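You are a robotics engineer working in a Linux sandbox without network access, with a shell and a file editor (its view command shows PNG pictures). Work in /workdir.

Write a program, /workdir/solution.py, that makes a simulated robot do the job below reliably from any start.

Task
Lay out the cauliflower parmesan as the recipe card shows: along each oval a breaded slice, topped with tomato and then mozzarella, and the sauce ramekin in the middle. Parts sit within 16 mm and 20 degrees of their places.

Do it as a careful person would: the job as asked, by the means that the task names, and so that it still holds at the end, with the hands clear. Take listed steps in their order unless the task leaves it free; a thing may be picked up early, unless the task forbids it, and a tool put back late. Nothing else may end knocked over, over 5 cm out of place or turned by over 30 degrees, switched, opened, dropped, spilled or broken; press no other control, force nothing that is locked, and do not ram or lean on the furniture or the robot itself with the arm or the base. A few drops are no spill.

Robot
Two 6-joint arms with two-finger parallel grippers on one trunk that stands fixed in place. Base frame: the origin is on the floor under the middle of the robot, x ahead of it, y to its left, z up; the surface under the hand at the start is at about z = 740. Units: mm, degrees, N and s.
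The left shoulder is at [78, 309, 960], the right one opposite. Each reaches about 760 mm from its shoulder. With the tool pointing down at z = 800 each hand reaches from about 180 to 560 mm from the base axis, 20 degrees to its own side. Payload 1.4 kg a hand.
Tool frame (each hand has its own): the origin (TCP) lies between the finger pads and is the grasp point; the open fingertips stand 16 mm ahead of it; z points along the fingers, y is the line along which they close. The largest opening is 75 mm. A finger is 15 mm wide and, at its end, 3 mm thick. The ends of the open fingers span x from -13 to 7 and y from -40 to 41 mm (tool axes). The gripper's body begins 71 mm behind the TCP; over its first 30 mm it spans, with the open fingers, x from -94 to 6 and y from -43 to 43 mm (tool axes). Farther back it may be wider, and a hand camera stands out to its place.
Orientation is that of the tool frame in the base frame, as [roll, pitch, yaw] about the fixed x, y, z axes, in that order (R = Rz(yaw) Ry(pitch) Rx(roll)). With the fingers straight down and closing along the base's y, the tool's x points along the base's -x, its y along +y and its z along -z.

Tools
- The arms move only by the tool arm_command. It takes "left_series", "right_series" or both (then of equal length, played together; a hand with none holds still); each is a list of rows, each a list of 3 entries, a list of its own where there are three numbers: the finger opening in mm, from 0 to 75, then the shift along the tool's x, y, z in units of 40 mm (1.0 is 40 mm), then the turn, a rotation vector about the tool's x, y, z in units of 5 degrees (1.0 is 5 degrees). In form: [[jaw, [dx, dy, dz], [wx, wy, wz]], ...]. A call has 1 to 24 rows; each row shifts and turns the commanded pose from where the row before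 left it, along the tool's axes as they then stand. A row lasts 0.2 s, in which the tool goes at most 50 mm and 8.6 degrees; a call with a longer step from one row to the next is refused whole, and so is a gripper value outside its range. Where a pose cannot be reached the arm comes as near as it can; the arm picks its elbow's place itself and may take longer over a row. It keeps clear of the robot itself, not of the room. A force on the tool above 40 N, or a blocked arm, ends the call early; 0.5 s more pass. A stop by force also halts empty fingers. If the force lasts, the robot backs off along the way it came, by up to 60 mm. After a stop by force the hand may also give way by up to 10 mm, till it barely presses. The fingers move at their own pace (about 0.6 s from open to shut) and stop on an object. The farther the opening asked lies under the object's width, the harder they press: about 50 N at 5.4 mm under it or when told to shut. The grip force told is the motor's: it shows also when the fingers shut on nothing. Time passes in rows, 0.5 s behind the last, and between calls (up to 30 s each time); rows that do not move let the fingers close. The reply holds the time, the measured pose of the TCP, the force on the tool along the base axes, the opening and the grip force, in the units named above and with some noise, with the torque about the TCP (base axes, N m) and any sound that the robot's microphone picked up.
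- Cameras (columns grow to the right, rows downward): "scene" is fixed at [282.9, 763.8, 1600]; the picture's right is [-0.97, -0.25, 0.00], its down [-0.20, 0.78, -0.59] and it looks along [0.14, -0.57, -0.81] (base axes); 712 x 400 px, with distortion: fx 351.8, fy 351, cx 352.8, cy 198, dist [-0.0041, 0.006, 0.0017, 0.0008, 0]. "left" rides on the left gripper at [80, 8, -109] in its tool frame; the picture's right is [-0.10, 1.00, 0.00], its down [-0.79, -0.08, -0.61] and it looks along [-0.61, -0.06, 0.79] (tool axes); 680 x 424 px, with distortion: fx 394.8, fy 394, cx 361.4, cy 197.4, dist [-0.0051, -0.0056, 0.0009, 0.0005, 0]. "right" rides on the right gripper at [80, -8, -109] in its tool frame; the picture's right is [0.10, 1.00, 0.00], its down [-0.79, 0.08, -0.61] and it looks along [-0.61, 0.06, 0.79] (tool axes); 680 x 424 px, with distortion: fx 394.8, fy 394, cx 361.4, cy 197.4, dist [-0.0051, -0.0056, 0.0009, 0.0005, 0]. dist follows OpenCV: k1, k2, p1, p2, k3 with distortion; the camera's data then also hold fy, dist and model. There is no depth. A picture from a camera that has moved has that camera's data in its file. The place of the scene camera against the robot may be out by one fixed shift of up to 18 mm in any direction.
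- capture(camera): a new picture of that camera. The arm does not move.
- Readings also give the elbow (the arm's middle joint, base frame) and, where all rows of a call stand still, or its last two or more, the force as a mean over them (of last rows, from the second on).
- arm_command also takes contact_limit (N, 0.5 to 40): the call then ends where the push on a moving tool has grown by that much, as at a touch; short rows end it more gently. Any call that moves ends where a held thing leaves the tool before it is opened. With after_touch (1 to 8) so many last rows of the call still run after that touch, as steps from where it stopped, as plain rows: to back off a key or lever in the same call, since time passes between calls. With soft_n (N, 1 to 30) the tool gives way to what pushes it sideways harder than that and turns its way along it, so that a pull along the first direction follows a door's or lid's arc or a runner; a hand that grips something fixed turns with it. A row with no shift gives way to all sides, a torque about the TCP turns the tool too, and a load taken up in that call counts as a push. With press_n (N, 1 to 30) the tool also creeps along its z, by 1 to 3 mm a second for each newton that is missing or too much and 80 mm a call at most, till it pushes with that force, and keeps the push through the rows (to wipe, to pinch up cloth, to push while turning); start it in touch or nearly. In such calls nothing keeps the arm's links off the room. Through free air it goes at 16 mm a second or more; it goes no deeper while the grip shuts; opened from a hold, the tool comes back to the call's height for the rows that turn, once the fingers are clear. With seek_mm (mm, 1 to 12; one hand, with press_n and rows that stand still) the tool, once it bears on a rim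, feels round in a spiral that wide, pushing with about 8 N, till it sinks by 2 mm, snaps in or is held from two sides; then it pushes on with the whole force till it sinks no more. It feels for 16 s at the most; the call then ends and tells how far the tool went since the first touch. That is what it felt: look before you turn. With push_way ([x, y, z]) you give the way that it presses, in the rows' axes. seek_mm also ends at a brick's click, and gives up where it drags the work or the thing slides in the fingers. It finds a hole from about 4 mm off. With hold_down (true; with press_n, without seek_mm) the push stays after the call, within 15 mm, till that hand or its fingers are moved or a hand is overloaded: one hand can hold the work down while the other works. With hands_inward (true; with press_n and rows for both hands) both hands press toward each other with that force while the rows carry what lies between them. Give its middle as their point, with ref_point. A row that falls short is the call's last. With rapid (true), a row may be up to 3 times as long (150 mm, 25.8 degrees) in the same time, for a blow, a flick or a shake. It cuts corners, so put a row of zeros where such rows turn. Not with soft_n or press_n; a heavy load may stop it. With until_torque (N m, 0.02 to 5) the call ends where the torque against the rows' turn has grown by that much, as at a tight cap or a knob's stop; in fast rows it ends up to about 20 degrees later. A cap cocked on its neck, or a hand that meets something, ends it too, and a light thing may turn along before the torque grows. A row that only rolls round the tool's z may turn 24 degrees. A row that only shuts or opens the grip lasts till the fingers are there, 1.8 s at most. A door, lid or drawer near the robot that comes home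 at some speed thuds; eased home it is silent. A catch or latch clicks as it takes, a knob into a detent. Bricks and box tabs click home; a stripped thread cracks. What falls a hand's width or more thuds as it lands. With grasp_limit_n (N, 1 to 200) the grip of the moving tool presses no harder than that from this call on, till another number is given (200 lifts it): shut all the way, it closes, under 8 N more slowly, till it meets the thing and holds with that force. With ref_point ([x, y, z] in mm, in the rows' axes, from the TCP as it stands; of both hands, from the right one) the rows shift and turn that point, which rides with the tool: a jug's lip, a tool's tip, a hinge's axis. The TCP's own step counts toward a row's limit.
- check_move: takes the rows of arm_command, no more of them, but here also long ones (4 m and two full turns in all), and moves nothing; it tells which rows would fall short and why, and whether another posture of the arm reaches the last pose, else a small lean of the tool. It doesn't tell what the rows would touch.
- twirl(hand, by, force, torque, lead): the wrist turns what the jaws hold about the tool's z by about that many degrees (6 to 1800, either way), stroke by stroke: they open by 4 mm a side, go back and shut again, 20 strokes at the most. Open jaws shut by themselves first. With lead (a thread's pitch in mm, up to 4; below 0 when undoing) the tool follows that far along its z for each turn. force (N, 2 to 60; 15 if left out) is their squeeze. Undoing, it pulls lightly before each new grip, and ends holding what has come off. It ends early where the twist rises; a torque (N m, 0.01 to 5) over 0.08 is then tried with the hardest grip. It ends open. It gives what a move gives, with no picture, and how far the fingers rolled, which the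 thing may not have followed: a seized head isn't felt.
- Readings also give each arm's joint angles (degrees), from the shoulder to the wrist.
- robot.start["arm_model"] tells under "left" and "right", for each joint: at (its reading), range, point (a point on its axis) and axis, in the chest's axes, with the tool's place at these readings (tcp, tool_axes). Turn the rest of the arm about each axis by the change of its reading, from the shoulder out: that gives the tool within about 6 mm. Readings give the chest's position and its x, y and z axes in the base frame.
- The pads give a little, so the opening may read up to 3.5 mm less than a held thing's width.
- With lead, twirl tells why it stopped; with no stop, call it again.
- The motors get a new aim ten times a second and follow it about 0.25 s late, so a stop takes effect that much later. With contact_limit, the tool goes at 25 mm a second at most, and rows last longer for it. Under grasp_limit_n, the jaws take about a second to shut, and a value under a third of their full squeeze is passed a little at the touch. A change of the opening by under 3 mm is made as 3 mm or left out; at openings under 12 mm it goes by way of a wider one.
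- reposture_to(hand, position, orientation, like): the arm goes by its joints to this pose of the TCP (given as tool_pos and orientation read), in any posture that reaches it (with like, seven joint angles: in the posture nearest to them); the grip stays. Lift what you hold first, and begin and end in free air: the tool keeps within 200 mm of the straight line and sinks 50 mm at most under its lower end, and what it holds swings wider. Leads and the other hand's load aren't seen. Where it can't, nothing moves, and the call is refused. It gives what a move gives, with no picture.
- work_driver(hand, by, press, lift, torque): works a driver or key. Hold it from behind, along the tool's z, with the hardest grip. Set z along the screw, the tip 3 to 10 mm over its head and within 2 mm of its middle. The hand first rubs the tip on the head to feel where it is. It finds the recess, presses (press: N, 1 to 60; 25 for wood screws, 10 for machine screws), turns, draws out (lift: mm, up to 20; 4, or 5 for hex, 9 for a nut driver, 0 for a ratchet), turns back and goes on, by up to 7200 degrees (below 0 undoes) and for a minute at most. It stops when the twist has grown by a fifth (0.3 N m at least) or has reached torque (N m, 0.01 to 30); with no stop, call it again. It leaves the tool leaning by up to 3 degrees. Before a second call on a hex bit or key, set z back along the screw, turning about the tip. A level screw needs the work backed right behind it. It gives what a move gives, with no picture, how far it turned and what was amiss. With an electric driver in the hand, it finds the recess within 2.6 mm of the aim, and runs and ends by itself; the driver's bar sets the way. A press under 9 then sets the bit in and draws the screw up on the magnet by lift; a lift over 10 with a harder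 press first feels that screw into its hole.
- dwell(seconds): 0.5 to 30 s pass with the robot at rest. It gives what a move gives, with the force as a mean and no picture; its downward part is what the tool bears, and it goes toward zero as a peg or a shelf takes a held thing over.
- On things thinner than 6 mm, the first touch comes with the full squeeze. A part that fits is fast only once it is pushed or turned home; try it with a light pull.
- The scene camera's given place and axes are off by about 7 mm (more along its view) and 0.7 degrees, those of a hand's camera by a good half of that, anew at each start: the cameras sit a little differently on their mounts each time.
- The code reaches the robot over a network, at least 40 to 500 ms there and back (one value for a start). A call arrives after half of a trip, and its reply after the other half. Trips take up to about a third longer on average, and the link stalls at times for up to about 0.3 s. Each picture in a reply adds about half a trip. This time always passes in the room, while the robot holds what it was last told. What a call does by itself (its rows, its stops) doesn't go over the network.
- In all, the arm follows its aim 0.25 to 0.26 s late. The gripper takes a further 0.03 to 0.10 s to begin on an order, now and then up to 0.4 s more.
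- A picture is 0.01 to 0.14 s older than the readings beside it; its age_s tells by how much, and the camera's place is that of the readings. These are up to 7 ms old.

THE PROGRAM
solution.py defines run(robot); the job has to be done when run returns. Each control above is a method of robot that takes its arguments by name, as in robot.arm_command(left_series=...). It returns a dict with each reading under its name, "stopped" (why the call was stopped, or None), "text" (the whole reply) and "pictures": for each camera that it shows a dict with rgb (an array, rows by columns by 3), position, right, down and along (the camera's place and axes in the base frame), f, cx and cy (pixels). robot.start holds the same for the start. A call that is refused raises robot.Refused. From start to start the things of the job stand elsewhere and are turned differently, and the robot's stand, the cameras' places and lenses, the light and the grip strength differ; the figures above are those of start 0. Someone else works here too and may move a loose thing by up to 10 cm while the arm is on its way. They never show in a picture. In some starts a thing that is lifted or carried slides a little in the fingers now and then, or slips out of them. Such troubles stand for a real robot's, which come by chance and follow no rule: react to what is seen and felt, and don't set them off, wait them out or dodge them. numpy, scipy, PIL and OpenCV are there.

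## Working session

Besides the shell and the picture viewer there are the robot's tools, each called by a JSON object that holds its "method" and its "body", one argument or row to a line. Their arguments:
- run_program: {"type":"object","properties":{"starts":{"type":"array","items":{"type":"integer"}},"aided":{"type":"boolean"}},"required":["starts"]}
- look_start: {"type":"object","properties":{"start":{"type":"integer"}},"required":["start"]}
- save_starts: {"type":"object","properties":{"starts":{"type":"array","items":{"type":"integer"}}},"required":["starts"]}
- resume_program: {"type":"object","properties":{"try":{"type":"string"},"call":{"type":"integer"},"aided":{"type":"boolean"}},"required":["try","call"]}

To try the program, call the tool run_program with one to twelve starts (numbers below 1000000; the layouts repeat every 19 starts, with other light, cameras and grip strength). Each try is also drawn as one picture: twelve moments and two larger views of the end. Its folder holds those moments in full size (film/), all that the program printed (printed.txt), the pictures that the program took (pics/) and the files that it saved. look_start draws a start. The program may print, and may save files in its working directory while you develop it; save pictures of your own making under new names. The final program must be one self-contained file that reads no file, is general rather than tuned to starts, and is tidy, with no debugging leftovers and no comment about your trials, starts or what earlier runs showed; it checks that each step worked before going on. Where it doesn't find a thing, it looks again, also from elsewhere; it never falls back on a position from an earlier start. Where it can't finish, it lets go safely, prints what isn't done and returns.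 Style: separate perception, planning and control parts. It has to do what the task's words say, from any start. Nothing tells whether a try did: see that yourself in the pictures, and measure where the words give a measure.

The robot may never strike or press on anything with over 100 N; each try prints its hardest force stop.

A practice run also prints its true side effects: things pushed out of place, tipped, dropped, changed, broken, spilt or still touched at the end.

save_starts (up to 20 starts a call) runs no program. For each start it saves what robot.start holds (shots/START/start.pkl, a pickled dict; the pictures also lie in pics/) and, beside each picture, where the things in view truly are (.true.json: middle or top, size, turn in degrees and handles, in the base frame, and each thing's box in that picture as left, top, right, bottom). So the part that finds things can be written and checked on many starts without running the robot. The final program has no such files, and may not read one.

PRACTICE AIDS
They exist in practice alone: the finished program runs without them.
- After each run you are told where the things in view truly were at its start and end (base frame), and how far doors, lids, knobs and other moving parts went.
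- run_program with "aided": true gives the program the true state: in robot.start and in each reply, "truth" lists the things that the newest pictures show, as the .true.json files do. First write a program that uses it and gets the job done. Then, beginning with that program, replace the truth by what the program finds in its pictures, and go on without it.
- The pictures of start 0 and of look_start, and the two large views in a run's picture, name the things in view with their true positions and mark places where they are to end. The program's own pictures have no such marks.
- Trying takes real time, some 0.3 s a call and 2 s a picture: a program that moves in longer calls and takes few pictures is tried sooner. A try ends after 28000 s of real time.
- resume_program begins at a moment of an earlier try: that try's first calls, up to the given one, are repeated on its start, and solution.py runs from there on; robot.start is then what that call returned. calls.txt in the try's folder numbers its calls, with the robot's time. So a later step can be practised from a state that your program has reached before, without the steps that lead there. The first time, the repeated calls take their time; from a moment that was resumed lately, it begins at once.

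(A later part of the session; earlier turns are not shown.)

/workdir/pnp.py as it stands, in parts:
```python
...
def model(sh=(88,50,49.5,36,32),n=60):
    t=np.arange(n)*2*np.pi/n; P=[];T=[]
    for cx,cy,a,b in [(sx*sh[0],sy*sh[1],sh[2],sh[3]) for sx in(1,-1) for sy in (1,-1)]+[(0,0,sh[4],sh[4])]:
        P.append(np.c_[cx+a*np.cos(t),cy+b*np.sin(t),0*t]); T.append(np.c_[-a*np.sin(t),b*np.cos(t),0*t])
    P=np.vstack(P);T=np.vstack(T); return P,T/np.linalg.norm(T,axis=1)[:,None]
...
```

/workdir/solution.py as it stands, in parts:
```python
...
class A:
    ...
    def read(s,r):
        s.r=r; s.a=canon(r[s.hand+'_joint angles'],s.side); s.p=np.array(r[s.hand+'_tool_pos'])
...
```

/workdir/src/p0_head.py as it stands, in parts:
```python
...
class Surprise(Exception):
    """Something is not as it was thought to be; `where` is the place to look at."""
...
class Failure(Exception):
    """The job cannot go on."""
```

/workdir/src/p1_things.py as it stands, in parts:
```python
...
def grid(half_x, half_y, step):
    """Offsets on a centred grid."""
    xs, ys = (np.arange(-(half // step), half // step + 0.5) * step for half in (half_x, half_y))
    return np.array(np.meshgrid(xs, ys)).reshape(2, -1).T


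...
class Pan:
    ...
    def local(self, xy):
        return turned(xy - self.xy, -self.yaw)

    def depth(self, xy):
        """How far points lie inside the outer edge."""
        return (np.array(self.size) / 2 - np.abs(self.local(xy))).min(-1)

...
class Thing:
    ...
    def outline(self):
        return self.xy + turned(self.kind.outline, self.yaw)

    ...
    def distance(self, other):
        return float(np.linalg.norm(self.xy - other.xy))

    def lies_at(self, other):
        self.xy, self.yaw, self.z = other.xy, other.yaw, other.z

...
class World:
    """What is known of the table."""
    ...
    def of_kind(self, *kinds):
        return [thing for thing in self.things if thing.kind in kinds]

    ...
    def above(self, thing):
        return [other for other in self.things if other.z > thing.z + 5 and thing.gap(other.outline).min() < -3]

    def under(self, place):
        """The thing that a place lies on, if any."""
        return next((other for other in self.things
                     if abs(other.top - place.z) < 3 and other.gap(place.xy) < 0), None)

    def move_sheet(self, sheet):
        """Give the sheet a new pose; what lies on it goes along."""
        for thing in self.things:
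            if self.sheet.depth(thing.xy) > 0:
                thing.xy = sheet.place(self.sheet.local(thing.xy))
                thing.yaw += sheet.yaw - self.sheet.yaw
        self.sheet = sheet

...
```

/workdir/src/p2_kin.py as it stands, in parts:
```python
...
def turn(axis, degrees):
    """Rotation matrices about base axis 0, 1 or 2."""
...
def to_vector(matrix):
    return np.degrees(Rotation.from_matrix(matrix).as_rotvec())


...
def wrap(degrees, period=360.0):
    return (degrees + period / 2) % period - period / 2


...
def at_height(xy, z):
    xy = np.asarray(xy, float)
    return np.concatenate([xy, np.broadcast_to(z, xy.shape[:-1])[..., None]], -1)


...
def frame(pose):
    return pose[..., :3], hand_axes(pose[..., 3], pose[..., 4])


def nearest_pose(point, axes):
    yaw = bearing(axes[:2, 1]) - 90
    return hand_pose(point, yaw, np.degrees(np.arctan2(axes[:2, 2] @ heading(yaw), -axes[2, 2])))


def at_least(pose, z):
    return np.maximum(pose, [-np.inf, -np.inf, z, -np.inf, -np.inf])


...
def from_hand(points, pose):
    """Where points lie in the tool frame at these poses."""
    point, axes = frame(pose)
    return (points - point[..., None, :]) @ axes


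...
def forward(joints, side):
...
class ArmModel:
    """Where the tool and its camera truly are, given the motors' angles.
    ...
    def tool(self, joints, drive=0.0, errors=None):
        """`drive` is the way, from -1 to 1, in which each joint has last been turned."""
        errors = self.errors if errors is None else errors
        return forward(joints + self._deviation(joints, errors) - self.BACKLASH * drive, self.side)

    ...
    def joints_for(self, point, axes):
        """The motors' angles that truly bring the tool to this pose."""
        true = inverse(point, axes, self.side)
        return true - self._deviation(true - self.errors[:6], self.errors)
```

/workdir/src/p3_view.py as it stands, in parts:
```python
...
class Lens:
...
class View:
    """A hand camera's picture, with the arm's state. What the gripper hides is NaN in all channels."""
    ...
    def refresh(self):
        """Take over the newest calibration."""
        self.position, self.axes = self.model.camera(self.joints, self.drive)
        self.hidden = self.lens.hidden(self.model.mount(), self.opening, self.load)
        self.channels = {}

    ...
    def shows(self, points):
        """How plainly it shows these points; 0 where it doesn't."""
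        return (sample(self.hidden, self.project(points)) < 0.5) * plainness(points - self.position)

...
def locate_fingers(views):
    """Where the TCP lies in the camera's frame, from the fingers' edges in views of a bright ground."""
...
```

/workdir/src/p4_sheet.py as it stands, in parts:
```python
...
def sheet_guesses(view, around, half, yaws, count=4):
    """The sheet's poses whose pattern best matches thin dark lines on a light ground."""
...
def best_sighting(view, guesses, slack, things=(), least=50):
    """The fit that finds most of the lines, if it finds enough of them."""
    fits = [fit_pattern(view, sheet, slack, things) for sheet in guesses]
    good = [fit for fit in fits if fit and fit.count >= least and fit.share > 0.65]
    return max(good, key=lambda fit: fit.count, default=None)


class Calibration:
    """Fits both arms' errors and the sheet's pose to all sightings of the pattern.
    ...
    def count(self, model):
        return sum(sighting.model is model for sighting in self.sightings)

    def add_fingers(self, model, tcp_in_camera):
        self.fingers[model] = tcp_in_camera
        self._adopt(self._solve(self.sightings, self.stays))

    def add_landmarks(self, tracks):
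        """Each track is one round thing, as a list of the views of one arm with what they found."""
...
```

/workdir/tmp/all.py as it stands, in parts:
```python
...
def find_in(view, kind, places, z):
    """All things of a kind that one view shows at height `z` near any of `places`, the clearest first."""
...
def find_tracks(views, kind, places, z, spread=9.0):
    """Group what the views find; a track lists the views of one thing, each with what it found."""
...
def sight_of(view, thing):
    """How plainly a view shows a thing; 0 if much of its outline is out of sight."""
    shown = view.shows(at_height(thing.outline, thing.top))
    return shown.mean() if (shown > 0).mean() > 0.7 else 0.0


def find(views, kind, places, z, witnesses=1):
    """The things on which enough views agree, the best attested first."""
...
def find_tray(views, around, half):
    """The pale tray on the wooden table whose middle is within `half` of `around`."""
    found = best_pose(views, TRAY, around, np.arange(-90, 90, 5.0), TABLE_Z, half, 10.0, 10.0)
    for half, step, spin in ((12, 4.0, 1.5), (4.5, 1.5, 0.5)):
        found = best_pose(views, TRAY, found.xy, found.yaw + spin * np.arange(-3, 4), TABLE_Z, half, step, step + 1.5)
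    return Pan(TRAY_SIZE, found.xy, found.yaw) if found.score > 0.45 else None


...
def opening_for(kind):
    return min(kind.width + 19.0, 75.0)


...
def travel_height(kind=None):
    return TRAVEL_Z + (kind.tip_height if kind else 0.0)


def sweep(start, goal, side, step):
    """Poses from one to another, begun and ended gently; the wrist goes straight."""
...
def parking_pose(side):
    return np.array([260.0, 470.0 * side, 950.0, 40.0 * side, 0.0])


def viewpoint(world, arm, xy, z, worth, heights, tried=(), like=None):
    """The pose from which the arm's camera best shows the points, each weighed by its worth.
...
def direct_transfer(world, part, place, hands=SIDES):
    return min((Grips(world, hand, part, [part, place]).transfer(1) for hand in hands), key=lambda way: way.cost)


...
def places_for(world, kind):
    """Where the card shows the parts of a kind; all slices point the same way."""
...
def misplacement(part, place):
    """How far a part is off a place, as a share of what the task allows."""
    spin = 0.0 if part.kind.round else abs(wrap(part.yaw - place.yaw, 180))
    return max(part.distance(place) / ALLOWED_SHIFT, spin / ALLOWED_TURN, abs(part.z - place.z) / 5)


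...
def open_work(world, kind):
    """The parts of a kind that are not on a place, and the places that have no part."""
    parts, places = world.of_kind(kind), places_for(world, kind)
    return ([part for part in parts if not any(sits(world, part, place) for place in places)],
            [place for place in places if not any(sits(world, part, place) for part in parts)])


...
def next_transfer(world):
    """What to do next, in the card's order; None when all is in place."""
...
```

```bash
cd /workdir && cat > src/p7_control.py <<'EOF'

# ======================================================================================
# Control
# ======================================================================================

class Arm:
    """Moves one hand to true poses.

    A joint stays put until its command is more than its play away from the middle of
    that play, so each command is led by that much in the way the joint is to turn.
    """

    PLAY = np.array([0.35, 1.5, 0.9, 1.15, 1.1, 0.8])
    MIDDLE = np.array([0.0, -0.3, 0.0, -0.15, 0.0, 0.0])
    STILL = [[0, 0, 0], [0, 0, 0]]

    def __init__(self, robot, hand):
        self.robot, self.hand = robot, hand
        self.model, self.lens = ArmModel(hand, robot.start), Lens(robot.start["pictures"][hand])
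        self.middle, self.jaw = self.MIDDLE.copy(), 75.0
        self.held, self.load = None, None
        self._read(robot.start)
        self._resume()

    def _read(self, reply):
        base, shoulder, _, elbow, pitch, swing, roll = reply[self.hand + "_joint angles"]
        side = self.model.side
        self.joints = np.array([-side * base, shoulder, elbow, pitch, side * (swing - 90), side * roll])
        self.opening = reply[self.hand + "_grip_width"]

    def _resume(self):
        """Make the command known: at the start and after a stop it isn't."""
        point, axes = forward(self.joints, self.model.side)
        self.command = self.joints.copy()
        try:
            self._read(self.robot.reposture_to(
                hand=self.hand, position=point.tolist(),
                orientation=Rotation.from_matrix(axes).as_euler("xyz", degrees=True).tolist()))
        except self.robot.Refused as refusal:
            print(f"The {self.hand} arm goes on from where it stands: {refusal}")

    @property
    def drive(self):
        return np.clip((self.command - self.joints - self.MIDDLE) / self.PLAY, -1, 1)

    @property
    def pose(self):
        return nearest_pose(*self.model.tool(self.joints, self.drive))

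    def _rows(self, start, goal):
        """The rows that take the command from one set of joint angles to another."""
        (point, axes), (next_point, next_axes) = (forward(joints, self.model.side) for joints in (start, goal))
        shift, spin = axes.T @ (next_point - point), to_vector(axes.T @ next_axes)
        if np.linalg.norm(shift) > 48 or np.linalg.norm(spin) > 8.3:
            return self._rows(start, (start + goal) / 2) + self._rows((start + goal) / 2, goal)
        return [[self.jaw, (shift / 40).tolist(), (spin / 5).tolist()]]

    def _play(self, rows, **options):
        for first in range(0, len(rows), 24):
            reply = self.robot.arm_command(**{self.hand + "_series": rows[first:first + 24]}, **options)
            self._read(reply)
            if reply["stopped"]:
                self._resume()
                raise Surprise(f"the {self.hand} arm was stopped: {reply['stopped']}", self.pose[:2])

    def follow(self, poses):
        goals = self.model.joints_for(*frame(poses))
        if np.isnan(goals[-1]).any():
            raise Surprise(f"the {self.hand} hand cannot reach its goal", poses[-1][:2])
        rows, before, joints, command = [], self.joints, self.joints, self.command
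        for goal in goals[np.isfinite(goals).all(1)]:
            turns = np.abs(goal - joints) > 0.06
            led = np.where(turns, goal + self.middle + self.PLAY * np.sign(goal - joints), command)
            rows += self._rows(command, led)
            joints, command = np.where(turns, goal, joints), led
        self._play(rows + [[self.jaw] + self.STILL] * 2)
        self.command = command
        lead = command - self.joints
        at_edge = (np.abs(self.joints - before) > 0.1) & (np.abs(lead - self.middle) > 0.5 * self.PLAY)
        at_edge |= np.abs(lead - self.middle) > self.PLAY
        middle = np.where(at_edge, lead - self.PLAY * np.sign(lead - self.middle), self.middle)
        self.middle = np.clip(middle, self.MIDDLE - 1.2, self.MIDDLE + 1.2)

    def go(self, pose, step=25.0):
        self.follow(sweep(self.pose, pose, self.model.side, step))

    def rise(self):
        pose, safe = self.pose, travel_height(self.held and self.held.kind)
        if pose[2] < safe - 8:
            self.go(at_least(pose, safe), 12.0)

    def travel(self, pose):
        """Go to a pose over the things."""
        self.rise()
        self.middle = (self.middle + self.MIDDLE) / 2
        self.go(pose, 20.0 if self.held else 30.0)

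    def settle(self, pose, sideways, upright):
        """Close in on a pose; returns what is left."""
        for _ in range(4):
            error = self.pose[:3] - pose[:3]
            if np.linalg.norm(error[:2]) < sideways and abs(error[2]) < upright:
                break
            self.go(pose)
        return self.pose[:3] - pose[:3]

    def descend(self, pose, pause):
        """Come straight down onto a pose; it is lined up at the height `pause` over it."""
        self.go(pose + [0, 0, pause, 0, 0], 12.0)
        self.settle(pose + [0, 0, pause, 0, 0], 2.0, 4.0)
        self.go(pose + [0, 0, 5, 0, 0], 6.0)
        self.go(pose, 4.0)
        return self.settle(pose, 2.0, 1.0)

    def open(self, opening):
        self.held, self.load = None, None
        if abs(opening - self.jaw) > 0:
            self.jaw = opening
            self._play([[opening] + self.STILL] * 2)

    def grip(self, part):
        self.jaw = 0.0
        self._play([[0.0] + self.STILL] * 3, grasp_limit_n=part.kind.grip_force)
        self.held = part
        middle = at_height(part.xy, part.z + part.kind.height / 2)
        self.load = from_hand(middle + 1.15 * (part.body - middle), self.pose)

    @property
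    def holds(self):
        return self.held is not None and abs(self.opening - self.held.kind.width) < 10

    def view(self):
        picture = self.robot.capture(camera=self.hand)["pictures"][self.hand]
        return View(picture, self.model, self.drive, self.opening, self.load)

    def park(self):
        pose = parking_pose(self.model.side)
        if np.linalg.norm(self.pose[:3] - pose[:3]) > 40:
            self.travel(pose)

EOF
cat > src/p8_job.py <<'EOF'

# ======================================================================================
# The job
# ======================================================================================

TABLE = np.array([440.0, 160.0]) + grid(240, 600, 40)       # what the hands can reach, and a little more
HIGH, MIDDLING, LOW = (960, 1080), (850, 1000), (825, 870)  # heights of the TCP for looking


class Scout:
    """Looks about with the hand cameras and keeps the world up to date."""

    def __init__(self, arms, world):
        self.arms, self.world = arms, world

    def use(self, hand):
        """An arm, with the other one out of its way."""
        for arm in self.arms.values():
            if arm.hand != hand:
                arm.park()
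        return self.arms[hand]

    def views(self, arm, xy, z, heights, count, worth=None, like=None, until=np.inf):
        """Yield views of some points, each from another side, till all are seen as well as `until`."""
        worth = np.ones(len(xy)) if worth is None else worth
        tried, seen = [], np.zeros(len(xy))
        while len(tried) < count and seen.min() < until:
            wanted = worth * (np.maximum(1 - seen / until, 0) + 0.01)
            pose = viewpoint(self.world, arm, xy, z, wanted, heights, tried, like)
            if pose is None:
                return
            tried.append(pose)
            self.use(arm.hand).travel(pose)
            view = arm.view()
            seen += view.shows(at_height(xy, z))
            yield view

    def side_of(self, arm, xy):
        """The points that this arm is to look at."""
        return xy[(xy[:, 1] - 20) * arm.model.side >= -40]

    def calibrate(self):
        calibration = Calibration(arm.model for arm in self.arms.values())
        for arm in self.arms.values():
            views = []
            for _ in range(3):
                views += self.first_sighting(arm, calibration)
                if calibration.count(arm.model):
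                    views += self.more_sightings(arm, calibration)
                if calibration.count(arm.model) >= 6:
                    break
            else:
                raise Failure(f"the {arm.hand} camera does not find the baking sheet")
            fingers = locate_fingers(views)
            if fingers is not None:
                calibration.add_fingers(arm.model, fingers)
        self.world.sheet = calibration.sheet
        views = self.look_over(TABLE, HIGH)
        self.find_missing(views, TABLE)
        self.find_trays(views)
        tomatoes = self.world.of_kind(TOMATO)
        if tomatoes:
            xy = np.vstack([tomato.outline[::10] for tomato in tomatoes])
            arm = min(self.arms.values(), key=lambda arm: abs(xy[:, 1].mean() - 300 * arm.model.side))
            close = list(self.views(arm, xy, FLOOR_Z, (830, 960), 7))
            around = np.vstack([tomato.xy + grid(24, 24, 4) for tomato in tomatoes])
            tracks = find_tracks(close, TOMATO, around, FLOOR_Z, spread=14)
            calibration.add_landmarks([track for track in tracks if len(track) > 2])
            self.world.sheet = calibration.sheet
            views += close
        for view in views:
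            view.refresh()
        self.take_stock(views, TABLE)

    def first_sighting(self, arm, calibration):
        """Search for the sheet, first where it is known or likely to be."""
        sheet, views = calibration.sheet, []
        likely = TABLE[np.linalg.norm(TABLE - (sheet.xy if sheet else TABLE.mean(0)), axis=1) < 170]
        for view in itertools.chain(self.views(arm, likely, FLOOR_Z, HIGH, 3),
                                    self.views(arm, self.side_of(arm, TABLE), FLOOR_Z, HIGH, 6, until=1.0)):
            views.append(view)
            shown = TABLE[view.shows(at_height(TABLE, FLOOR_Z)) > 0].mean(0)
            sighting = best_sighting(view, sheet_guesses(view, shown, 240, np.arange(-90, 90, 4.0)), UNCALIBRATED, least=90)
            if sighting:
                if sheet:
                    sighting = self.same_way_round(view, sighting, sheet)
                calibration.add(sighting)
                break
        return views

    def more_sightings(self, arm, calibration):
        views = []
        for view in self.views(arm, calibration.sheet.place(PATTERN[::5]), FLOOR_Z, MIDDLING, 9):
            views.append(view)
            sheet = calibration.sheet
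            sighting = best_sighting(view, [sheet], UNCALIBRATED) or best_sighting(
                view, sheet_guesses(view, sheet.xy, 120, sheet.yaw + np.arange(-44, 45, 4.0)), UNCALIBRATED, least=90)
            if sighting:
                calibration.add(sighting)
        return views

    def look_over(self, area, heights):
        """Views that together show all of an area well."""
        views = []
        for arm in sorted(self.arms.values(), key=lambda arm: -abs(arm.pose[1] - parking_pose(arm.model.side)[1])):
            own = self.side_of(arm, area)
            if len(own):
                views += self.views(arm, own, FLOOR_Z, heights, 3 + len(own) // 40, until=1.3)
        return views

    def find_trays(self, views):
        world, trays = self.world, []
        for kinds in ((SLICE, RAW_SLICE, RAMEKIN), (TOMATO, MOZZARELLA)):
            xy = [thing.xy for thing in world.of_kind(*kinds) if world.sheet.depth(thing.xy) < 0]
            tray = find_tray(views, np.mean(xy, 0), 40) if xy else None
            trays += [tray] if tray else []
        world.trays = trays

    def find_missing(self, views, area):
        """Search the views for the things that are not known, on the ground and on top of others."""
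        world = self.world
        places = np.unique(np.round((area[:, None] + grid(20, 20, 4)).reshape(-1, 2) / 4), axis=0) * 4
        for kinds in ((RAMEKIN,), (SLICE, RAW_SLICE), (TOMATO,), (MOZZARELLA,)):
            kind, missing = kinds[0], sum(kind.count for kind in kinds) - len(world.of_kind(*kinds))
            if missing <= 0:
                continue
            found = find(views, kind, places, FLOOR_Z, witnesses=2)
            for support in world.things:
                if not world.above(support):
                    found += find(views, kind, support.xy + grid(44, 44, 4), support.top, witnesses=2)
            for thing in sorted(found, key=lambda thing: -thing.score):
                if missing and all(thing.distance(other) > 30 for other in world.of_kind(*kinds, RAMEKIN)):
                    world.things.append(thing)
                    missing -= 1
        slices = world.of_kind(SLICE, RAW_SLICE)
        for thing in slices:
            paler = thing.redness < np.median([other.redness for other in slices]) - 0.09
            thing.kind = RAW_SLICE if paler else SLICE

    def take_stock(self, views, area):
        """Check the known things that the views show, and search for the missing ones."""
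        world = self.world
        for thing in sorted(world.things, key=lambda thing: -thing.z):
            if not world.above(thing) and sum(sight_of(view, thing) > 0.3 for view in views) > 1:
                found = find(views, thing.kind, thing.xy + grid(16, 16, 4), thing.z)
                if found:
                    thing.lies_at(found[0])
                else:
                    world.things.remove(thing)
        self.find_missing(views, area)

    def follow_sheet(self, view):
        """Take the sheet's pose from a view that shows it about where it was."""
        world = self.world
        sighting = best_sighting(view, [world.sheet], CALIBRATED, world.things, least=35)
        if sighting:
            world.move_sheet(sighting.sheet(world.sheet.yaw))
        return sighting is not None

    def survey(self, where=None):
        """Look at the table anew: round a place first, then at all of it if something is missing."""
        world = self.world
        areas = [] if where is None else [(TABLE[np.linalg.norm(TABLE - where, axis=1) < 170], MIDDLING)]
        for area, heights in areas + [(TABLE, HIGH)]:
            views = self.look_over(area, heights)
            self.take_stock(views, area)
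            if all(len(world.of_kind(kind)) >= kind.count for kind in RECIPE):
                break

    def confirm(self, arm, thing, like):
        """Look at a thing from near and correct its pose."""
        on_sheet = self.world.sheet.depth(thing.xy) > 0
        for view in self.views(arm, thing.xy + 1.2 * (thing.outline[::3] - thing.xy), thing.top, LOW, 3, like=like):
            if on_sheet:
                self.follow_sheet(view)
            found = find_in(view, thing.kind, thing.xy + grid(20, 20, 4), thing.z)
            if found:
                return thing.lies_at(found[0])
        raise Surprise(f"a {thing.kind.name} is not where it was", thing.xy)

    def confirm_place(self, arm, place, like):
        """Look at a place with the part in the hand; returns the place as it now is."""
        world = self.world
        sheet, support = world.sheet, world.under(place)
        if sheet.depth(place.xy) < 0:
            return place
        xy = np.vstack([(support or place).outline[::3], sheet.place(PATTERN[::10])])
        worth = np.where(np.arange(len(xy)) < len(xy) - len(PATTERN[::10]), 3.0, 1.0)
        low = travel_height(arm.held.kind)
        sheet_seen, support_seen = False, support is None
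        for view in self.views(arm, xy, FLOOR_Z, (low, low + 30), 4, worth, like):
            sheet_seen = self.follow_sheet(view) or sheet_seen
            support_seen = support_seen or find_in(view, support.kind, support.xy + grid(4, 4, 4), support.z)
            if sheet_seen and support_seen:
                return replace(place, xy=world.sheet.place(sheet.local(place.xy)),
                               yaw=place.yaw + world.sheet.yaw - sheet.yaw)
        raise Surprise(f"the place for a {place.kind.name} is not as it was", place.xy)


class Cook:
    """Brings one part after the other to its place."""

    def __init__(self, robot):
        self.world = World()
        self.arms = {hand: Arm(robot, hand) for hand in SIDES}
        self.scout = Scout(self.arms, self.world)

    def work(self):
        self.scout.calibrate()
        inspected, surprises = False, 0
        for _ in range(60):
            try:
                transfer = next_transfer(self.world)
                if transfer:
                    inspected = False
                    self.carry_out(transfer)
                elif inspected:
                    return
                else:
                    self.scout.survey(self.world.sheet.xy)
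                    inspected = True
            except Surprise as surprise:
                print(f"Looking again: {surprise}.")
                surprises += 1
                if surprises > 20:
                    break
                self.let_go()
                self.scout.survey(surprise.where)
        raise Failure("too many tries")

    def carry_out(self, planned):
        world, part = self.world, planned.part
        arm = self.scout.use(planned.hand)
        self.scout.confirm(arm, part, at_least(planned.pick, TRAVEL_Z))
        transfer = direct_transfer(world, part, planned.place, [arm.hand])
        if transfer.cost > planned.cost + RELAY_COST:
            return
        self.pick(arm, part, transfer.pick)
        try:
            place = self.scout.confirm_place(arm, transfer.place, at_least(transfer.put, TRAVEL_Z))
        except Surprise:
            if arm.holds:
                self.put(arm, part, transfer.pick)
            raise
        spin = place.yaw - transfer.place.yaw
        put = transfer.put + np.r_[place.xy - transfer.place.xy, 0, spin, 0]
        self.put(arm, place, put)
        part.tries += any(misplacement(place, own) < 1 for own in places_for(world, part.kind))
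        self.scout.confirm(arm, part, at_least(put, TRAVEL_Z))

    def pick(self, arm, part, pose):
        arm.open(opening_for(part.kind))
        arm.travel(at_least(pose, TRAVEL_Z))
        left = arm.descend(pose, part.kind.height + 10)
        if np.linalg.norm(left) > 5:
            raise Surprise(f"the fingers do not get down beside a {part.kind.name}", part.xy)
        arm.grip(part)
        if not arm.holds:
            raise Surprise(f"the fingers did not close on a {part.kind.name}", part.xy)
        arm.rise()
        self.world.things.remove(part)
        if not arm.holds:
            raise Surprise(f"a {part.kind.name} slipped out", part.xy)

    def put(self, arm, place, pose):
        part = arm.held
        arm.travel(at_least(pose, travel_height(part.kind)))
        if not arm.holds:
            raise Surprise(f"a {part.kind.name} slipped out", arm.pose[:2])
        arm.descend(pose, 18)
        arm.open(opening_for(part.kind))
        part.lies_at(place)
        self.world.things.append(part)
        arm.rise()

    def let_go(self):
        for arm in self.arms.values():
            arm.open(75.0 if arm.pose[2] > TRAVEL_Z - 20 or not arm.held else opening_for(arm.held.kind))
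            arm.rise()

    def finish(self):
        """Take the hands clear and tell what is left undone."""
        self.let_go()
        for arm in self.arms.values():
            arm.park()
        undone = [f"{len(places)} x {kind.name}" for kind in RECIPE
                  for places in [open_work(self.world, kind)[1] if self.world.sheet else range(kind.count)] if places]
        print("Not in place: " + ", ".join(undone) + "." if undone else "All parts are in place.")


def run(robot):
    cook = Cook(robot)
    try:
        cook.work()
    except (Failure, Surprise, robot.Refused) as trouble:
        print(f"Stopping: {trouble}.")
    cook.finish()
EOF
python - <<'EOF'
p='/workdir/src/p8_job.py'; s=open(p).read()
a=s.index('            sighting = best_sighting(view, sheet_guesses(view, shown'); b=s.index('                calibration.add(sighting)\n                break')
s=s[:a]+'''            yaws = (sheet.yaw if sheet else -45) + np.arange(-90, 90, 4.0)
            sighting = best_sighting(view, sheet_guesses(view, shown, 240, yaws), UNCALIBRATED, least=90)
            if sighting:
'''+s[b:]
open(p,'w').write(s)
EOF
cat > src/dev.py <<'EOF'


# ---------------------------------------------------------------- development logging
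import pickle, time, traceback
np.set_printoptions(precision=1, suppress=True, linewidth=200)
LOG = []
_T0 = time.process_time()


class _Robot:
    def __init__(self, robot):
        self._robot, self.start, self.Refused, self.n, self.t = robot, robot.start, robot.Refused, 0, 0

    def __getattr__(self, name):
        def call(**kw):
            reply = getattr(self._robot, name)(**kw)
            self.n += 1
            self.t = reply.get("time_s", self.t)
            rec = {k: v for k, v in reply.items() if k != "pictures"}
            LOG.append(("call", self.n, name, {k: v for k, v in kw.items() if "series" not in k}, rec))
            if name == "capture":
                self.picture = reply["pictures"][kw["camera"]]
                self.truth = reply.get("truth")
            return reply
        return call


def _wrap(cls, name, after):
    old = getattr(cls, name)
    def new(self, *a, **k):
        r = old(self, *a, **k)
        after(self, r, *a, **k)
        return r
    setattr(cls, name, new)


def _view(arm, v):
    pic = dict(arm.robot.picture)
    pic["rgb"] = cv2.imencode(".jpg", np.asarray(pic["rgb"]), [cv2.IMWRITE_JPEG_QUALITY, 96, cv2.IMWRITE_JPEG_SAMPLING_FACTOR, cv2.IMWRITE_JPEG_SAMPLING_FACTOR_444])[1]
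    LOG.append(("view", arm.robot.n, dict(hand=arm.hand, pic=pic, drive=v.drive, opening=v.opening, load=v.load, errors=arm.model.errors.copy(), truth=arm.robot.truth, pose=arm.pose, world=_world(_COOK[0].world))))


def _world(w):
    return dict(sheet=w.sheet and (w.sheet.xy.copy(), w.sheet.yaw), trays=[(t.xy.copy(), t.yaw) for t in w.trays], things=[(t.kind.name, t.xy.copy(), t.yaw, t.z) for t in w.things])


def _show(w):
    print("   sheet", w.sheet.xy, round(w.sheet.yaw, 1), "trays", [(t.xy, round(t.yaw)) for t in w.trays])
    print("   " + " ".join("%s(%.0f,%.0f,%.0f%s)%.2f" % (t.kind.name[0], *t.xy, t.z, "" if t.kind.round else ",%.0f,r%.2f" % (t.yaw, t.redness), t.score) for t in w.things))


_COOK = []
_wrap(Arm, "view", _view)
_wrap(Arm, "follow", lambda arm, r, poses: LOG.append(("move", arm.robot.n, dict(hand=arm.hand, goal=poses[-1], pose=arm.pose, want=arm.model.joints_for(*frame(poses[-1])), joints=arm.joints, command=arm.command, middle=arm.middle, held=arm.held and arm.held.kind.name))))
_wrap(Arm, "descend", lambda arm, r, pose, pause: print("   #%d down" % arm.robot.n, pose, "left", r, "w", arm.opening))
_wrap(Arm, "grip", lambda arm, r, part: print("   #%d grip" % arm.robot.n, arm.opening, LOG[-1][4].get(arm.hand + "_finger_force")))
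_wrap(Calibration, "add", lambda c, r, s: print("   sighting", s.model.hand, s.count, "%.2f" % s.share, s.stay, c.stays[-1]) if s.share < .85 or s.stay or c.count(s.model) == 1 else None)
_wrap(Scout, "calibrate", lambda s, r: [print("   calibrated #%d" % a.robot.n, a.model.errors, "cpu %.0f" % (time.process_time() - _T0)) for a in s.arms.values()])
_wrap(Scout, "take_stock", lambda s, r, *a: _show(s.world))
_old_confirm = Scout.confirm
def _confirm(s, arm, thing, like):
    xy, yaw, n = thing.xy.copy(), thing.yaw, sum(l[0] == "view" for l in LOG)
    _old_confirm(s, arm, thing, like)
    print("   #%d confirm" % arm.robot.n, thing.xy - xy, "" if thing.kind.round else round(wrap(thing.yaw - yaw), 1), "views", sum(l[0] == "view" for l in LOG) - n)
Scout.confirm = _confirm
_old_place = Scout.confirm_place
def _place(s, arm, place, like):
    n = sum(l[0] == "view" for l in LOG)
    r = _old_place(s, arm, place, like)
    print("   #%d place" % arm.robot.n, r.xy - place.xy, round(r.yaw - place.yaw, 1), "views", sum(l[0] == "view" for l in LOG) - n)
    return r
Scout.confirm_place = _place
_old_carry = Cook.carry_out
def _carry(c, t):
    print("#%d %s %s %s -> %s cost %.1f" % (c.arms["left"].robot.n, t.hand, t.part.kind.name, t.part.xy, t.place.xy, t.cost))
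    _old_carry(c, t)
Cook.carry_out = _carry
_wrap(Cook, "__init__", lambda c, r, robot: _COOK.append(c))
_run = run


def run(robot):
    import io, contextlib
    robot, out = _Robot(robot), io.StringIO()
    try:
        with contextlib.redirect_stdout(out):
            _run(robot)
    except Exception:
        out.write(traceback.format_exc())
    finally:
        open("trace.txt", "w").write(out.getvalue())
        print("\n".join(l for l in out.getvalue().splitlines() if not l.startswith(("   ", "#"))))
        print("calls", robot.n, "time", robot.t, "cpu", round(time.process_time() - _T0))
        start = dict(robot.start)
        pickle.dump((start, LOG), open("log.pkl", "wb"))
EOF
cat > build.py <<'EOF'
import glob,sys
src=''.join(open(f).read() for f in sorted(glob.glob('/workdir/src/p*.py')))
if len(sys.argv)>1: src+=open('/workdir/src/'+sys.argv[1]+'.py').read()
open('/workdir/solution.py','w').write(src); compile(src,'s','exec'); print(len(src.splitlines()),'lines')
EOF
python build.py dev
```

```text
1675 lines
```

{"method": "run_program", "body": {
  "starts": [0],
  "aided": true
}}

```text
start 0: the program ran to its end; ended at 2981 s after 1396 calls; force stops 0; side effects: parm tomato0 broken; parm tomato1 broken; picture: runs/008_start0/film.png
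truly, at the start (base frame, mm): lined baking sheet middle [495.0, 171.0, 747.0], turned -19.0 degrees; breaded cauliflower slice middle [416.0, 562.0, 753.0], turned -83.0 degrees; tomato slice middle [404.0, -169.0, 749.0], turned -94.0 degrees; vegan mozzarella slice middle [409.0, -96.0, 749.0], turned -94.0 degrees; breaded cauliflower slice middle [423.0, 444.0, 753.0], turned 90.0 degrees; tomato slice middle [509.0, -102.0, 749.0], turned -44.0 degrees; vegan mozzarella slice middle [399.0, -241.0, 749.0], turned -94.0 degrees; breaded cauliflower slice middle [516.0, 568.0, 753.0], turned 97.0 degrees; tomato slice middle [499.0, -248.0, 749.0], turned 6.0 degrees; vegan mozzarella slice middle [504.0, -175.0, 749.0], turned -94.0 degrees; breaded cauliflower slice middle [523.0, 450.0, 753.0], turned -90.0 degrees; tomato slice middle [604.0, -181.0, 749.0], turned 56.0 degrees; vegan mozzarella slice middle [599.0, -254.0, 749.0], turned -94.0 degrees; sauce ramekin middle [628.0, 455.0, 762.0], turned -87.0 degrees; topping tray middle [504.0, -175.0, 747.0], turned -94.0 degrees; cauliflower tray middle [525.0, 509.0, 747.0], turned -87.0 degrees
truly, at the end (base frame, mm): lined baking sheet middle [495.0, 171.0, 747.0], turned -19.0 degrees; breaded cauliflower slice middle [426.0, 249.0, 753.0], turned -20.0 degrees; tomato slice middle [385.0, -149.0, 749.0], turned -94.0 degrees; vegan mozzarella slice middle [411.0, -96.0, 749.0], turned -94.0 degrees; breaded cauliflower slice middle [560.0, 96.0, 753.0], turned -21.0 degrees; tomato slice middle [506.0, -99.0, 749.0], turned -48.0 degrees; vegan mozzarella slice middle [402.0, -242.0, 749.0], turned -94.0 degrees; breaded cauliflower slice middle [594.0, 188.0, 753.0], turned -19.0 degrees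; tomato slice middle [393.0, 163.0, 767.0], turned 9.0 degrees; vegan mozzarella slice middle [506.0, -175.0, 749.0], turned -94.0 degrees; breaded cauliflower slice middle [391.0, 154.0, 753.0], turned -19.0 degrees; tomato slice middle [606.0, -182.0, 749.0], turned 56.0 degrees; vegan mozzarella slice middle [601.0, -255.0, 749.0], turned -94.0 degrees; sauce ramekin middle [628.0, 455.0, 762.0], turned -87.0 degrees; topping tray middle [506.0, -176.0, 747.0], turned -94.0 degrees; cauliflower tray middle [525.0, 509.0, 747.0], turned -87.0 degrees
Looking again: a tomato slice slipped out.
Looking again: a tomato slice slipped out.
Looking again: a tomato slice slipped out.
Looking again: a tomato slice slipped out.
Looking again: a tomato slice slipped out.
Looking again: the fingers do not get down beside a tomato slice.
Looking again: a tomato slice slipped out.
Looking again: the fingers did not close on a tomato slice.
Looking again: the fingers did not close on a tomato slice.
Looking again: a tomato slice slipped out.
Looking again: the fingers did not close on a tomato slice.
Looking again: the fingers did not close on a tomato slice.
Looking again: the fingers did not close on a tomato slice.
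Looking again: the fingers did not close on a tomato slice.
Looking again: the fingers did not close on a tomato slice.
Looking again: the fingers do not get down beside a tomato slice.
Looking again: the fingers do not get down beside a tomato slice.
Looking again: the fingers do not get down beside a tomato slice.
Looking again: a tomato slice is not where it was.
Looking again: a tomato slice is not where it was.
Looking again: a tomato slice is not where it was.
Stopping: too many tries.
Not in place: 3 x tomato slice, 4 x mozzarella slice, 1 x sauce ramekin.
calls 1396 time 2980.9 cpu 31
```

```bash
cd /workdir && wc -l solution.py src/*.py; head -90 runs/008_start0/trace.txt
```

```text
  1675 solution.py
    95 src/dev.py
    32 src/p0_head.py
   161 src/p1_things.py
   202 src/p2_kin.py
   140 src/p3_view.py
   209 src/p4_sheet.py
   140 src/p5_parts.py
   260 src/p6_plan.py
   140 src/p7_control.py
   296 src/p8_job.py
  3350 total
   sighting left 227 0.93 0 [509.3 170.4 -21.2]
   sighting right 262 0.89 0 [501.8 170.7 -19.1]
   sheet [501.1 168.9] -19.4 trays [(array([529. , 510.3]), 4), (array([ 505.2, -179.1]), -4)]
   s(637,454,744)0.80 b(425,563,744,-82,r0.26)0.87 b(525,569,744,99,r0.27)0.86 b(431,444,744,91,r0.26)0.84 b(530,450,744,-90,r0.27)0.78 u(630,567,744,-75,r0.06)0.58 t(510,-106,744)0.88 t(406,-172,744)0.87 t(500,-252,744)0.86 t(605,-185,744)0.80 m(400,-244,744)0.95 m(410,-100,744)0.93 m(504,-179,744)0.91 m(598,-258,744)0.89
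   calibrated #122 [-0.4 -0.8 -0.  -1.9  0.9  2.   3.2  3.2 -1.1 -0.2 -0.3 -0.   0.4  0.2  1.2  0.4] cpu 13
   calibrated #122 [-0.8 -0.3 -0.1 -0.3  0.9 -0.3  0.3 -0.  -3.3  0.3 -0.3 -0.3  0.4  0.2  1.4  1.3] cpu 13
#122 left breaded slice [529.9 449.7] -> [401.4 151. ] cost 0.4
   #126 confirm [ 0.5 -0.5] 1.7 views 1
   #137 down [530.4 450.6 763.5 -88.    5. ] left [0.7 1.  0.2] w 75.1
   #138 grip 53.6 6.3
   #143 place [ 1.1 -1.9] -0.0 views 1
   #151 down [401.2 149.6 763.5 -19.5   5. ] left [-1.5 -0.1  1.1] w 53.6
   #155 confirm [-4.  -1.3] 0.5 views 1
#155 left breaded slice [430.5 444.2] -> [566.9  91.4] cost 0.7
   #157 confirm [-1.  0.] 0.8 views 1
   #161 down [429.7 440.1 764.3  92.   20. ] left [0.2 1.5 0.5] w 73.6
   #162 grip 52.7 6.2
   #166 place [1.4 1. ] 0.0 views 1
   #174 down [564.5  93.8 764.3 -19.5  20. ] left [-0.4  1.4 -1. ] w 52.7
   #179 confirm [ 0.6 -0.6] -0.5 views 1
#179 left breaded slice [524.7 569.3] -> [603.2 185.6] cost 1.2
   #182 confirm [-0.5  0.5] -0.6 views 1
   #194 down [524.9 564.9 764.2  98.   25. ] left [-2.4 -0.  -2.2] w 73.6
   #195 grip 53.5 3.1
   #200 place [-1.3 -0. ] -0.1 views 1
   #205 down [597.2 187.2 764.2 -19.5  25. ] left [-0.4  1.6 -0.7] w 53.3
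   #210 confirm [-0.2 -0.4] 1.5 views 1
#210 left breaded slice [424.7 562.7] -> [436.8 245.6] cost 2.1
   #213 confirm [-0.5  0. ] 1.2 views 1
   #219 down [424.1 563.2 763.  -81.    0. ] left [1.2 0.5 0.3] w 74.3
   #220 grip 56.0 3.2
   #224 place [-2.4  0.8] 0.0 views 1
   #228 down [433.9 246.6 763.  -19.5   0. ] left [-0.2  1.2 -0.6] w 56.0
   #232 confirm [-2.1  1.4] 0.5 views 1
#232 right tomato slice [ 500.4 -251.8] -> [401.4 151. ] cost 1.0
   #235 confirm [ 0.  -1.5]  views 1
   #240 down [ 497.8 -256.4  762.8   50.    20. ] left [-1.7 -0.1  0.3] w 70.9
   #241 grip 45.4 11.4
   #245 place [-0.6  0.3] -0.0 views 1
   #257 down [398.2 148.1 780.8  50.5  20. ] left [0.1 1.1 2.1] w 42.8
   #262 confirm [4.6 3.8]  views 1
#262 left tomato slice [ 405.6 -172. ] -> [434.7 246.4] cost 1.0
   #267 confirm [ 4.6 -4. ]  views 1
   #278 down [ 406.5 -171.6  762.6  310.    30. ] left [ 0.3 -1.3  1.2] w 70.9
   #279 grip 47.9 3.0
Looking again: a tomato slice slipped out.
   sheet [501.  169.9] -19.5 trays [(array([529. , 510.3]), 4), (array([ 505.2, -179.1]), -4)]
   s(637,454,744)0.80 u(630,567,744,-75,r0.06)0.58 t(511,-106,744)0.88 t(605,-185,744)0.80 m(401,-244,744)0.95 m(411,-99,744)0.93 m(504,-180,744)0.91 m(598,-258,744)0.89 b(399,150,744,-19,r0.27)0.78 b(566,94,744,-20,r0.26)0.84 b(600,186,744,-18,r0.27)0.86 b(432,249,744,-19,r0.26)0.87 t(405,155,762)0.86 t(399,-169,744)0.70
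#297 left tomato slice [ 399.2 -168.6] -> [434.7 246.4] cost 1.0
   #302 confirm [ 4.1 -3.9]  views 1
   #311 down [ 400.1 -168.7  762.7  310.    25. ] left [-1.   1.5  1. ] w 71.8
   #312 grip 42.8 2.5
Looking again: a tomato slice slipped out.
   sheet [501.  169.9] -19.5 trays [(array([529. , 510.3]), 4), (array([ 505.2, -179.1]), -4)]
   s(637,454,744)0.80 u(630,567,744,-75,r0.06)0.58 t(509,-107,744)0.88 t(605,-185,744)0.80 m(400,-244,744)0.95 m(410,-99,744)0.93 m(502,-179,744)0.91 m(598,-258,744)0.89 b(399,150,744,-19,r0.27)0.78 b(566,94,744,-20,r0.26)0.84 b(600,186,744,-18,r0.27)0.86 b(432,249,744,-19,r0.26)0.87 t(405,155,762)0.86 t(399,-162,744)0.75
#328 left tomato slice [ 398.8 -161.6] -> [434.7 246.4] cost 1.0
   #333 confirm [ 0.8 -6.6]  views 1
   #346 down [ 396.5 -164.5  762.7  310.    25. ] left [ 0.  -0.7  1.2] w 70.7
   #347 grip 43.2 2.8
Looking again: a tomato slice slipped out.
   sheet [501.  169.9] -19.5 trays [(array([529. , 510.3]), 4), (array([ 505.2, -179.1]), -4)]
   s(637,454,744)0.80 u(630,567,744,-75,r0.06)0.58 t(513,-106,744)0.88 t(605,-185,744)0.80 m(400,-244,744)0.95 m(410,-99,744)0.93 m(504,-179,744)0.91 m(598,-258,744)0.89 b(399,150,744,-19,r0.27)0.78 b(566,94,744,-20,r0.26)0.84 b(600,186,744,-18,r0.27)0.86 b(432,249,744,-19,r0.26)0.87 t(405,155,762)0.86 t(391,-158,744)0.76
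#368 left tomato slice [ 391.2 -157.6] -> [434.7 246.4] cost 0.8
   #373 confirm [ 3.1 -4.6]  views 1
   #381 down [ 391.1 -158.5  762.7  310.    25. ] left [0.1 0.5 1. ] w 72.0
   #382 grip 42.3 3.7
Looking again: a tomato slice slipped out.
   sheet [501.  169.9] -19.5 trays [(array([529. , 510.3]), 4), (array([ 505.2, -179.1]), -4)]
   s(637,454,744)0.80 u(630,567,744,-75,r0.06)0.58 t(512,-106,744)0.88 t(605,-185,744)0.80 m(400,-244,744)0.95 m(412,-99,744)0.93 m(504,-179,744)0.91 m(598,-258,744)0.89 b(399,150,744,-19,r0.27)0.78 b(566,94,744,-20,r0.26)0.84 b(600,186,744,-18,r0.27)0.86 b(432,249,744,-19,r0.26)0.87 t(405,155,762)0.86 t(388,-157,744)0.74
#404 left tomato slice [ 388.3 -156.8] -> [434.7 246.4] cost 1.1
   #409 confirm [ 2.5 -4.6]  views 1
   #419 down [ 387.6 -157.7  762.7  310.    25. ] left [-0.6 -0.8  1.6] w 72.0
   #420 grip 42.8 13.0
Looking again: a tomato slice slipped out.
   sheet [501.  169.9] -19.5 trays [(array([529. , 510.3]), 4), (array([ 505.2, -179.1]), -4)]
   s(637,454,744)0.80 u(630,567,744,-75,r0.06)0.58 t(512,-106,744)0.88 t(605,-185,744)0.80 m(400,-245,744)0.95 m(412,-99,744)0.93 m(505,-177,744)0.91 m(598,-258,744)0.89 b(399,150,744,-19,r0.27)0.78 b(566,94,744,-20,r0.26)0.84 b(600,186,744,-18,r0.27)0.86 b(432,249,744,-19,r0.26)0.87 t(405,155,762)0.86 t(379,-157,744)0.34
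#441 left tomato slice [ 379.3 -157.3] -> [434.7 246.4] cost 1.1
   #445 confirm [8.5 1.6]  views 1
   #458 down [ 385.2 -152.5  762.8  310.    20. ] left [ 4.1 -6.5  1.4] w 72.0
Looking again: the fingers do not get down beside a tomato slice.
   sheet [501.  169.9] -19.5 trays [(array([529. , 510.3]), 4), (array([ 505.2, -179.1]), -4)]
   s(637,454,744)0.80 u(630,567,744,-75,r0.06)0.58 t(514,-107,744)0.88 t(605,-185,744)0.80 m(401,-245,744)0.95 m(412,-100,744)0.93 m(504,-178,744)0.91 m(598,-258,744)0.89 b(399,150,744,-19,r0.27)0.78 b(566,94,744,-20,r0.26)0.84 b(600,186,744,-18,r0.27)0.86 b(432,249,744,-19,r0.26)0.87 t(405,155,762)0.86 t(381,-156,744)0.34
#479 left tomato slice [ 513.7 -106.5] -> [600.7 187.7] cost 1.8
   #483 confirm [ 2.3 -2.7]  views 1
   #493 down [ 511.8 -104.3  762.3  310.    35. ] left [-0.  -1.3  0.3] w 72.0
   #494 grip 43.9 11.3
Looking again: a tomato slice slipped out.
   sheet [501.  169.9] -19.5 trays [(array([529. , 510.3]), 4), (array([ 505.2, -179.1]), -4)]
   s(637,454,744)0.80 u(630,567,744,-75,r0.06)0.58 t(605,-184,744)0.80 m(402,-245,744)0.95 m(412,-100,744)0.93 m(506,-178,744)0.91 m(598,-258,744)0.89 b(399,150,744,-19,r0.27)0.78 b(566,94,744,-20,r0.26)0.84 b(600,186,744,-18,r0.27)0.86 b(432,249,744,-19,r0.26)0.87 t(405,155,762)0.86 t(381,-158,744)0.34 t(505,-103,744)0.55
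#516 left tomato slice [ 504.8 -102.8] -> [600.7 187.7] cost 1.6
```

View /workdir/runs/008_start0/film.png

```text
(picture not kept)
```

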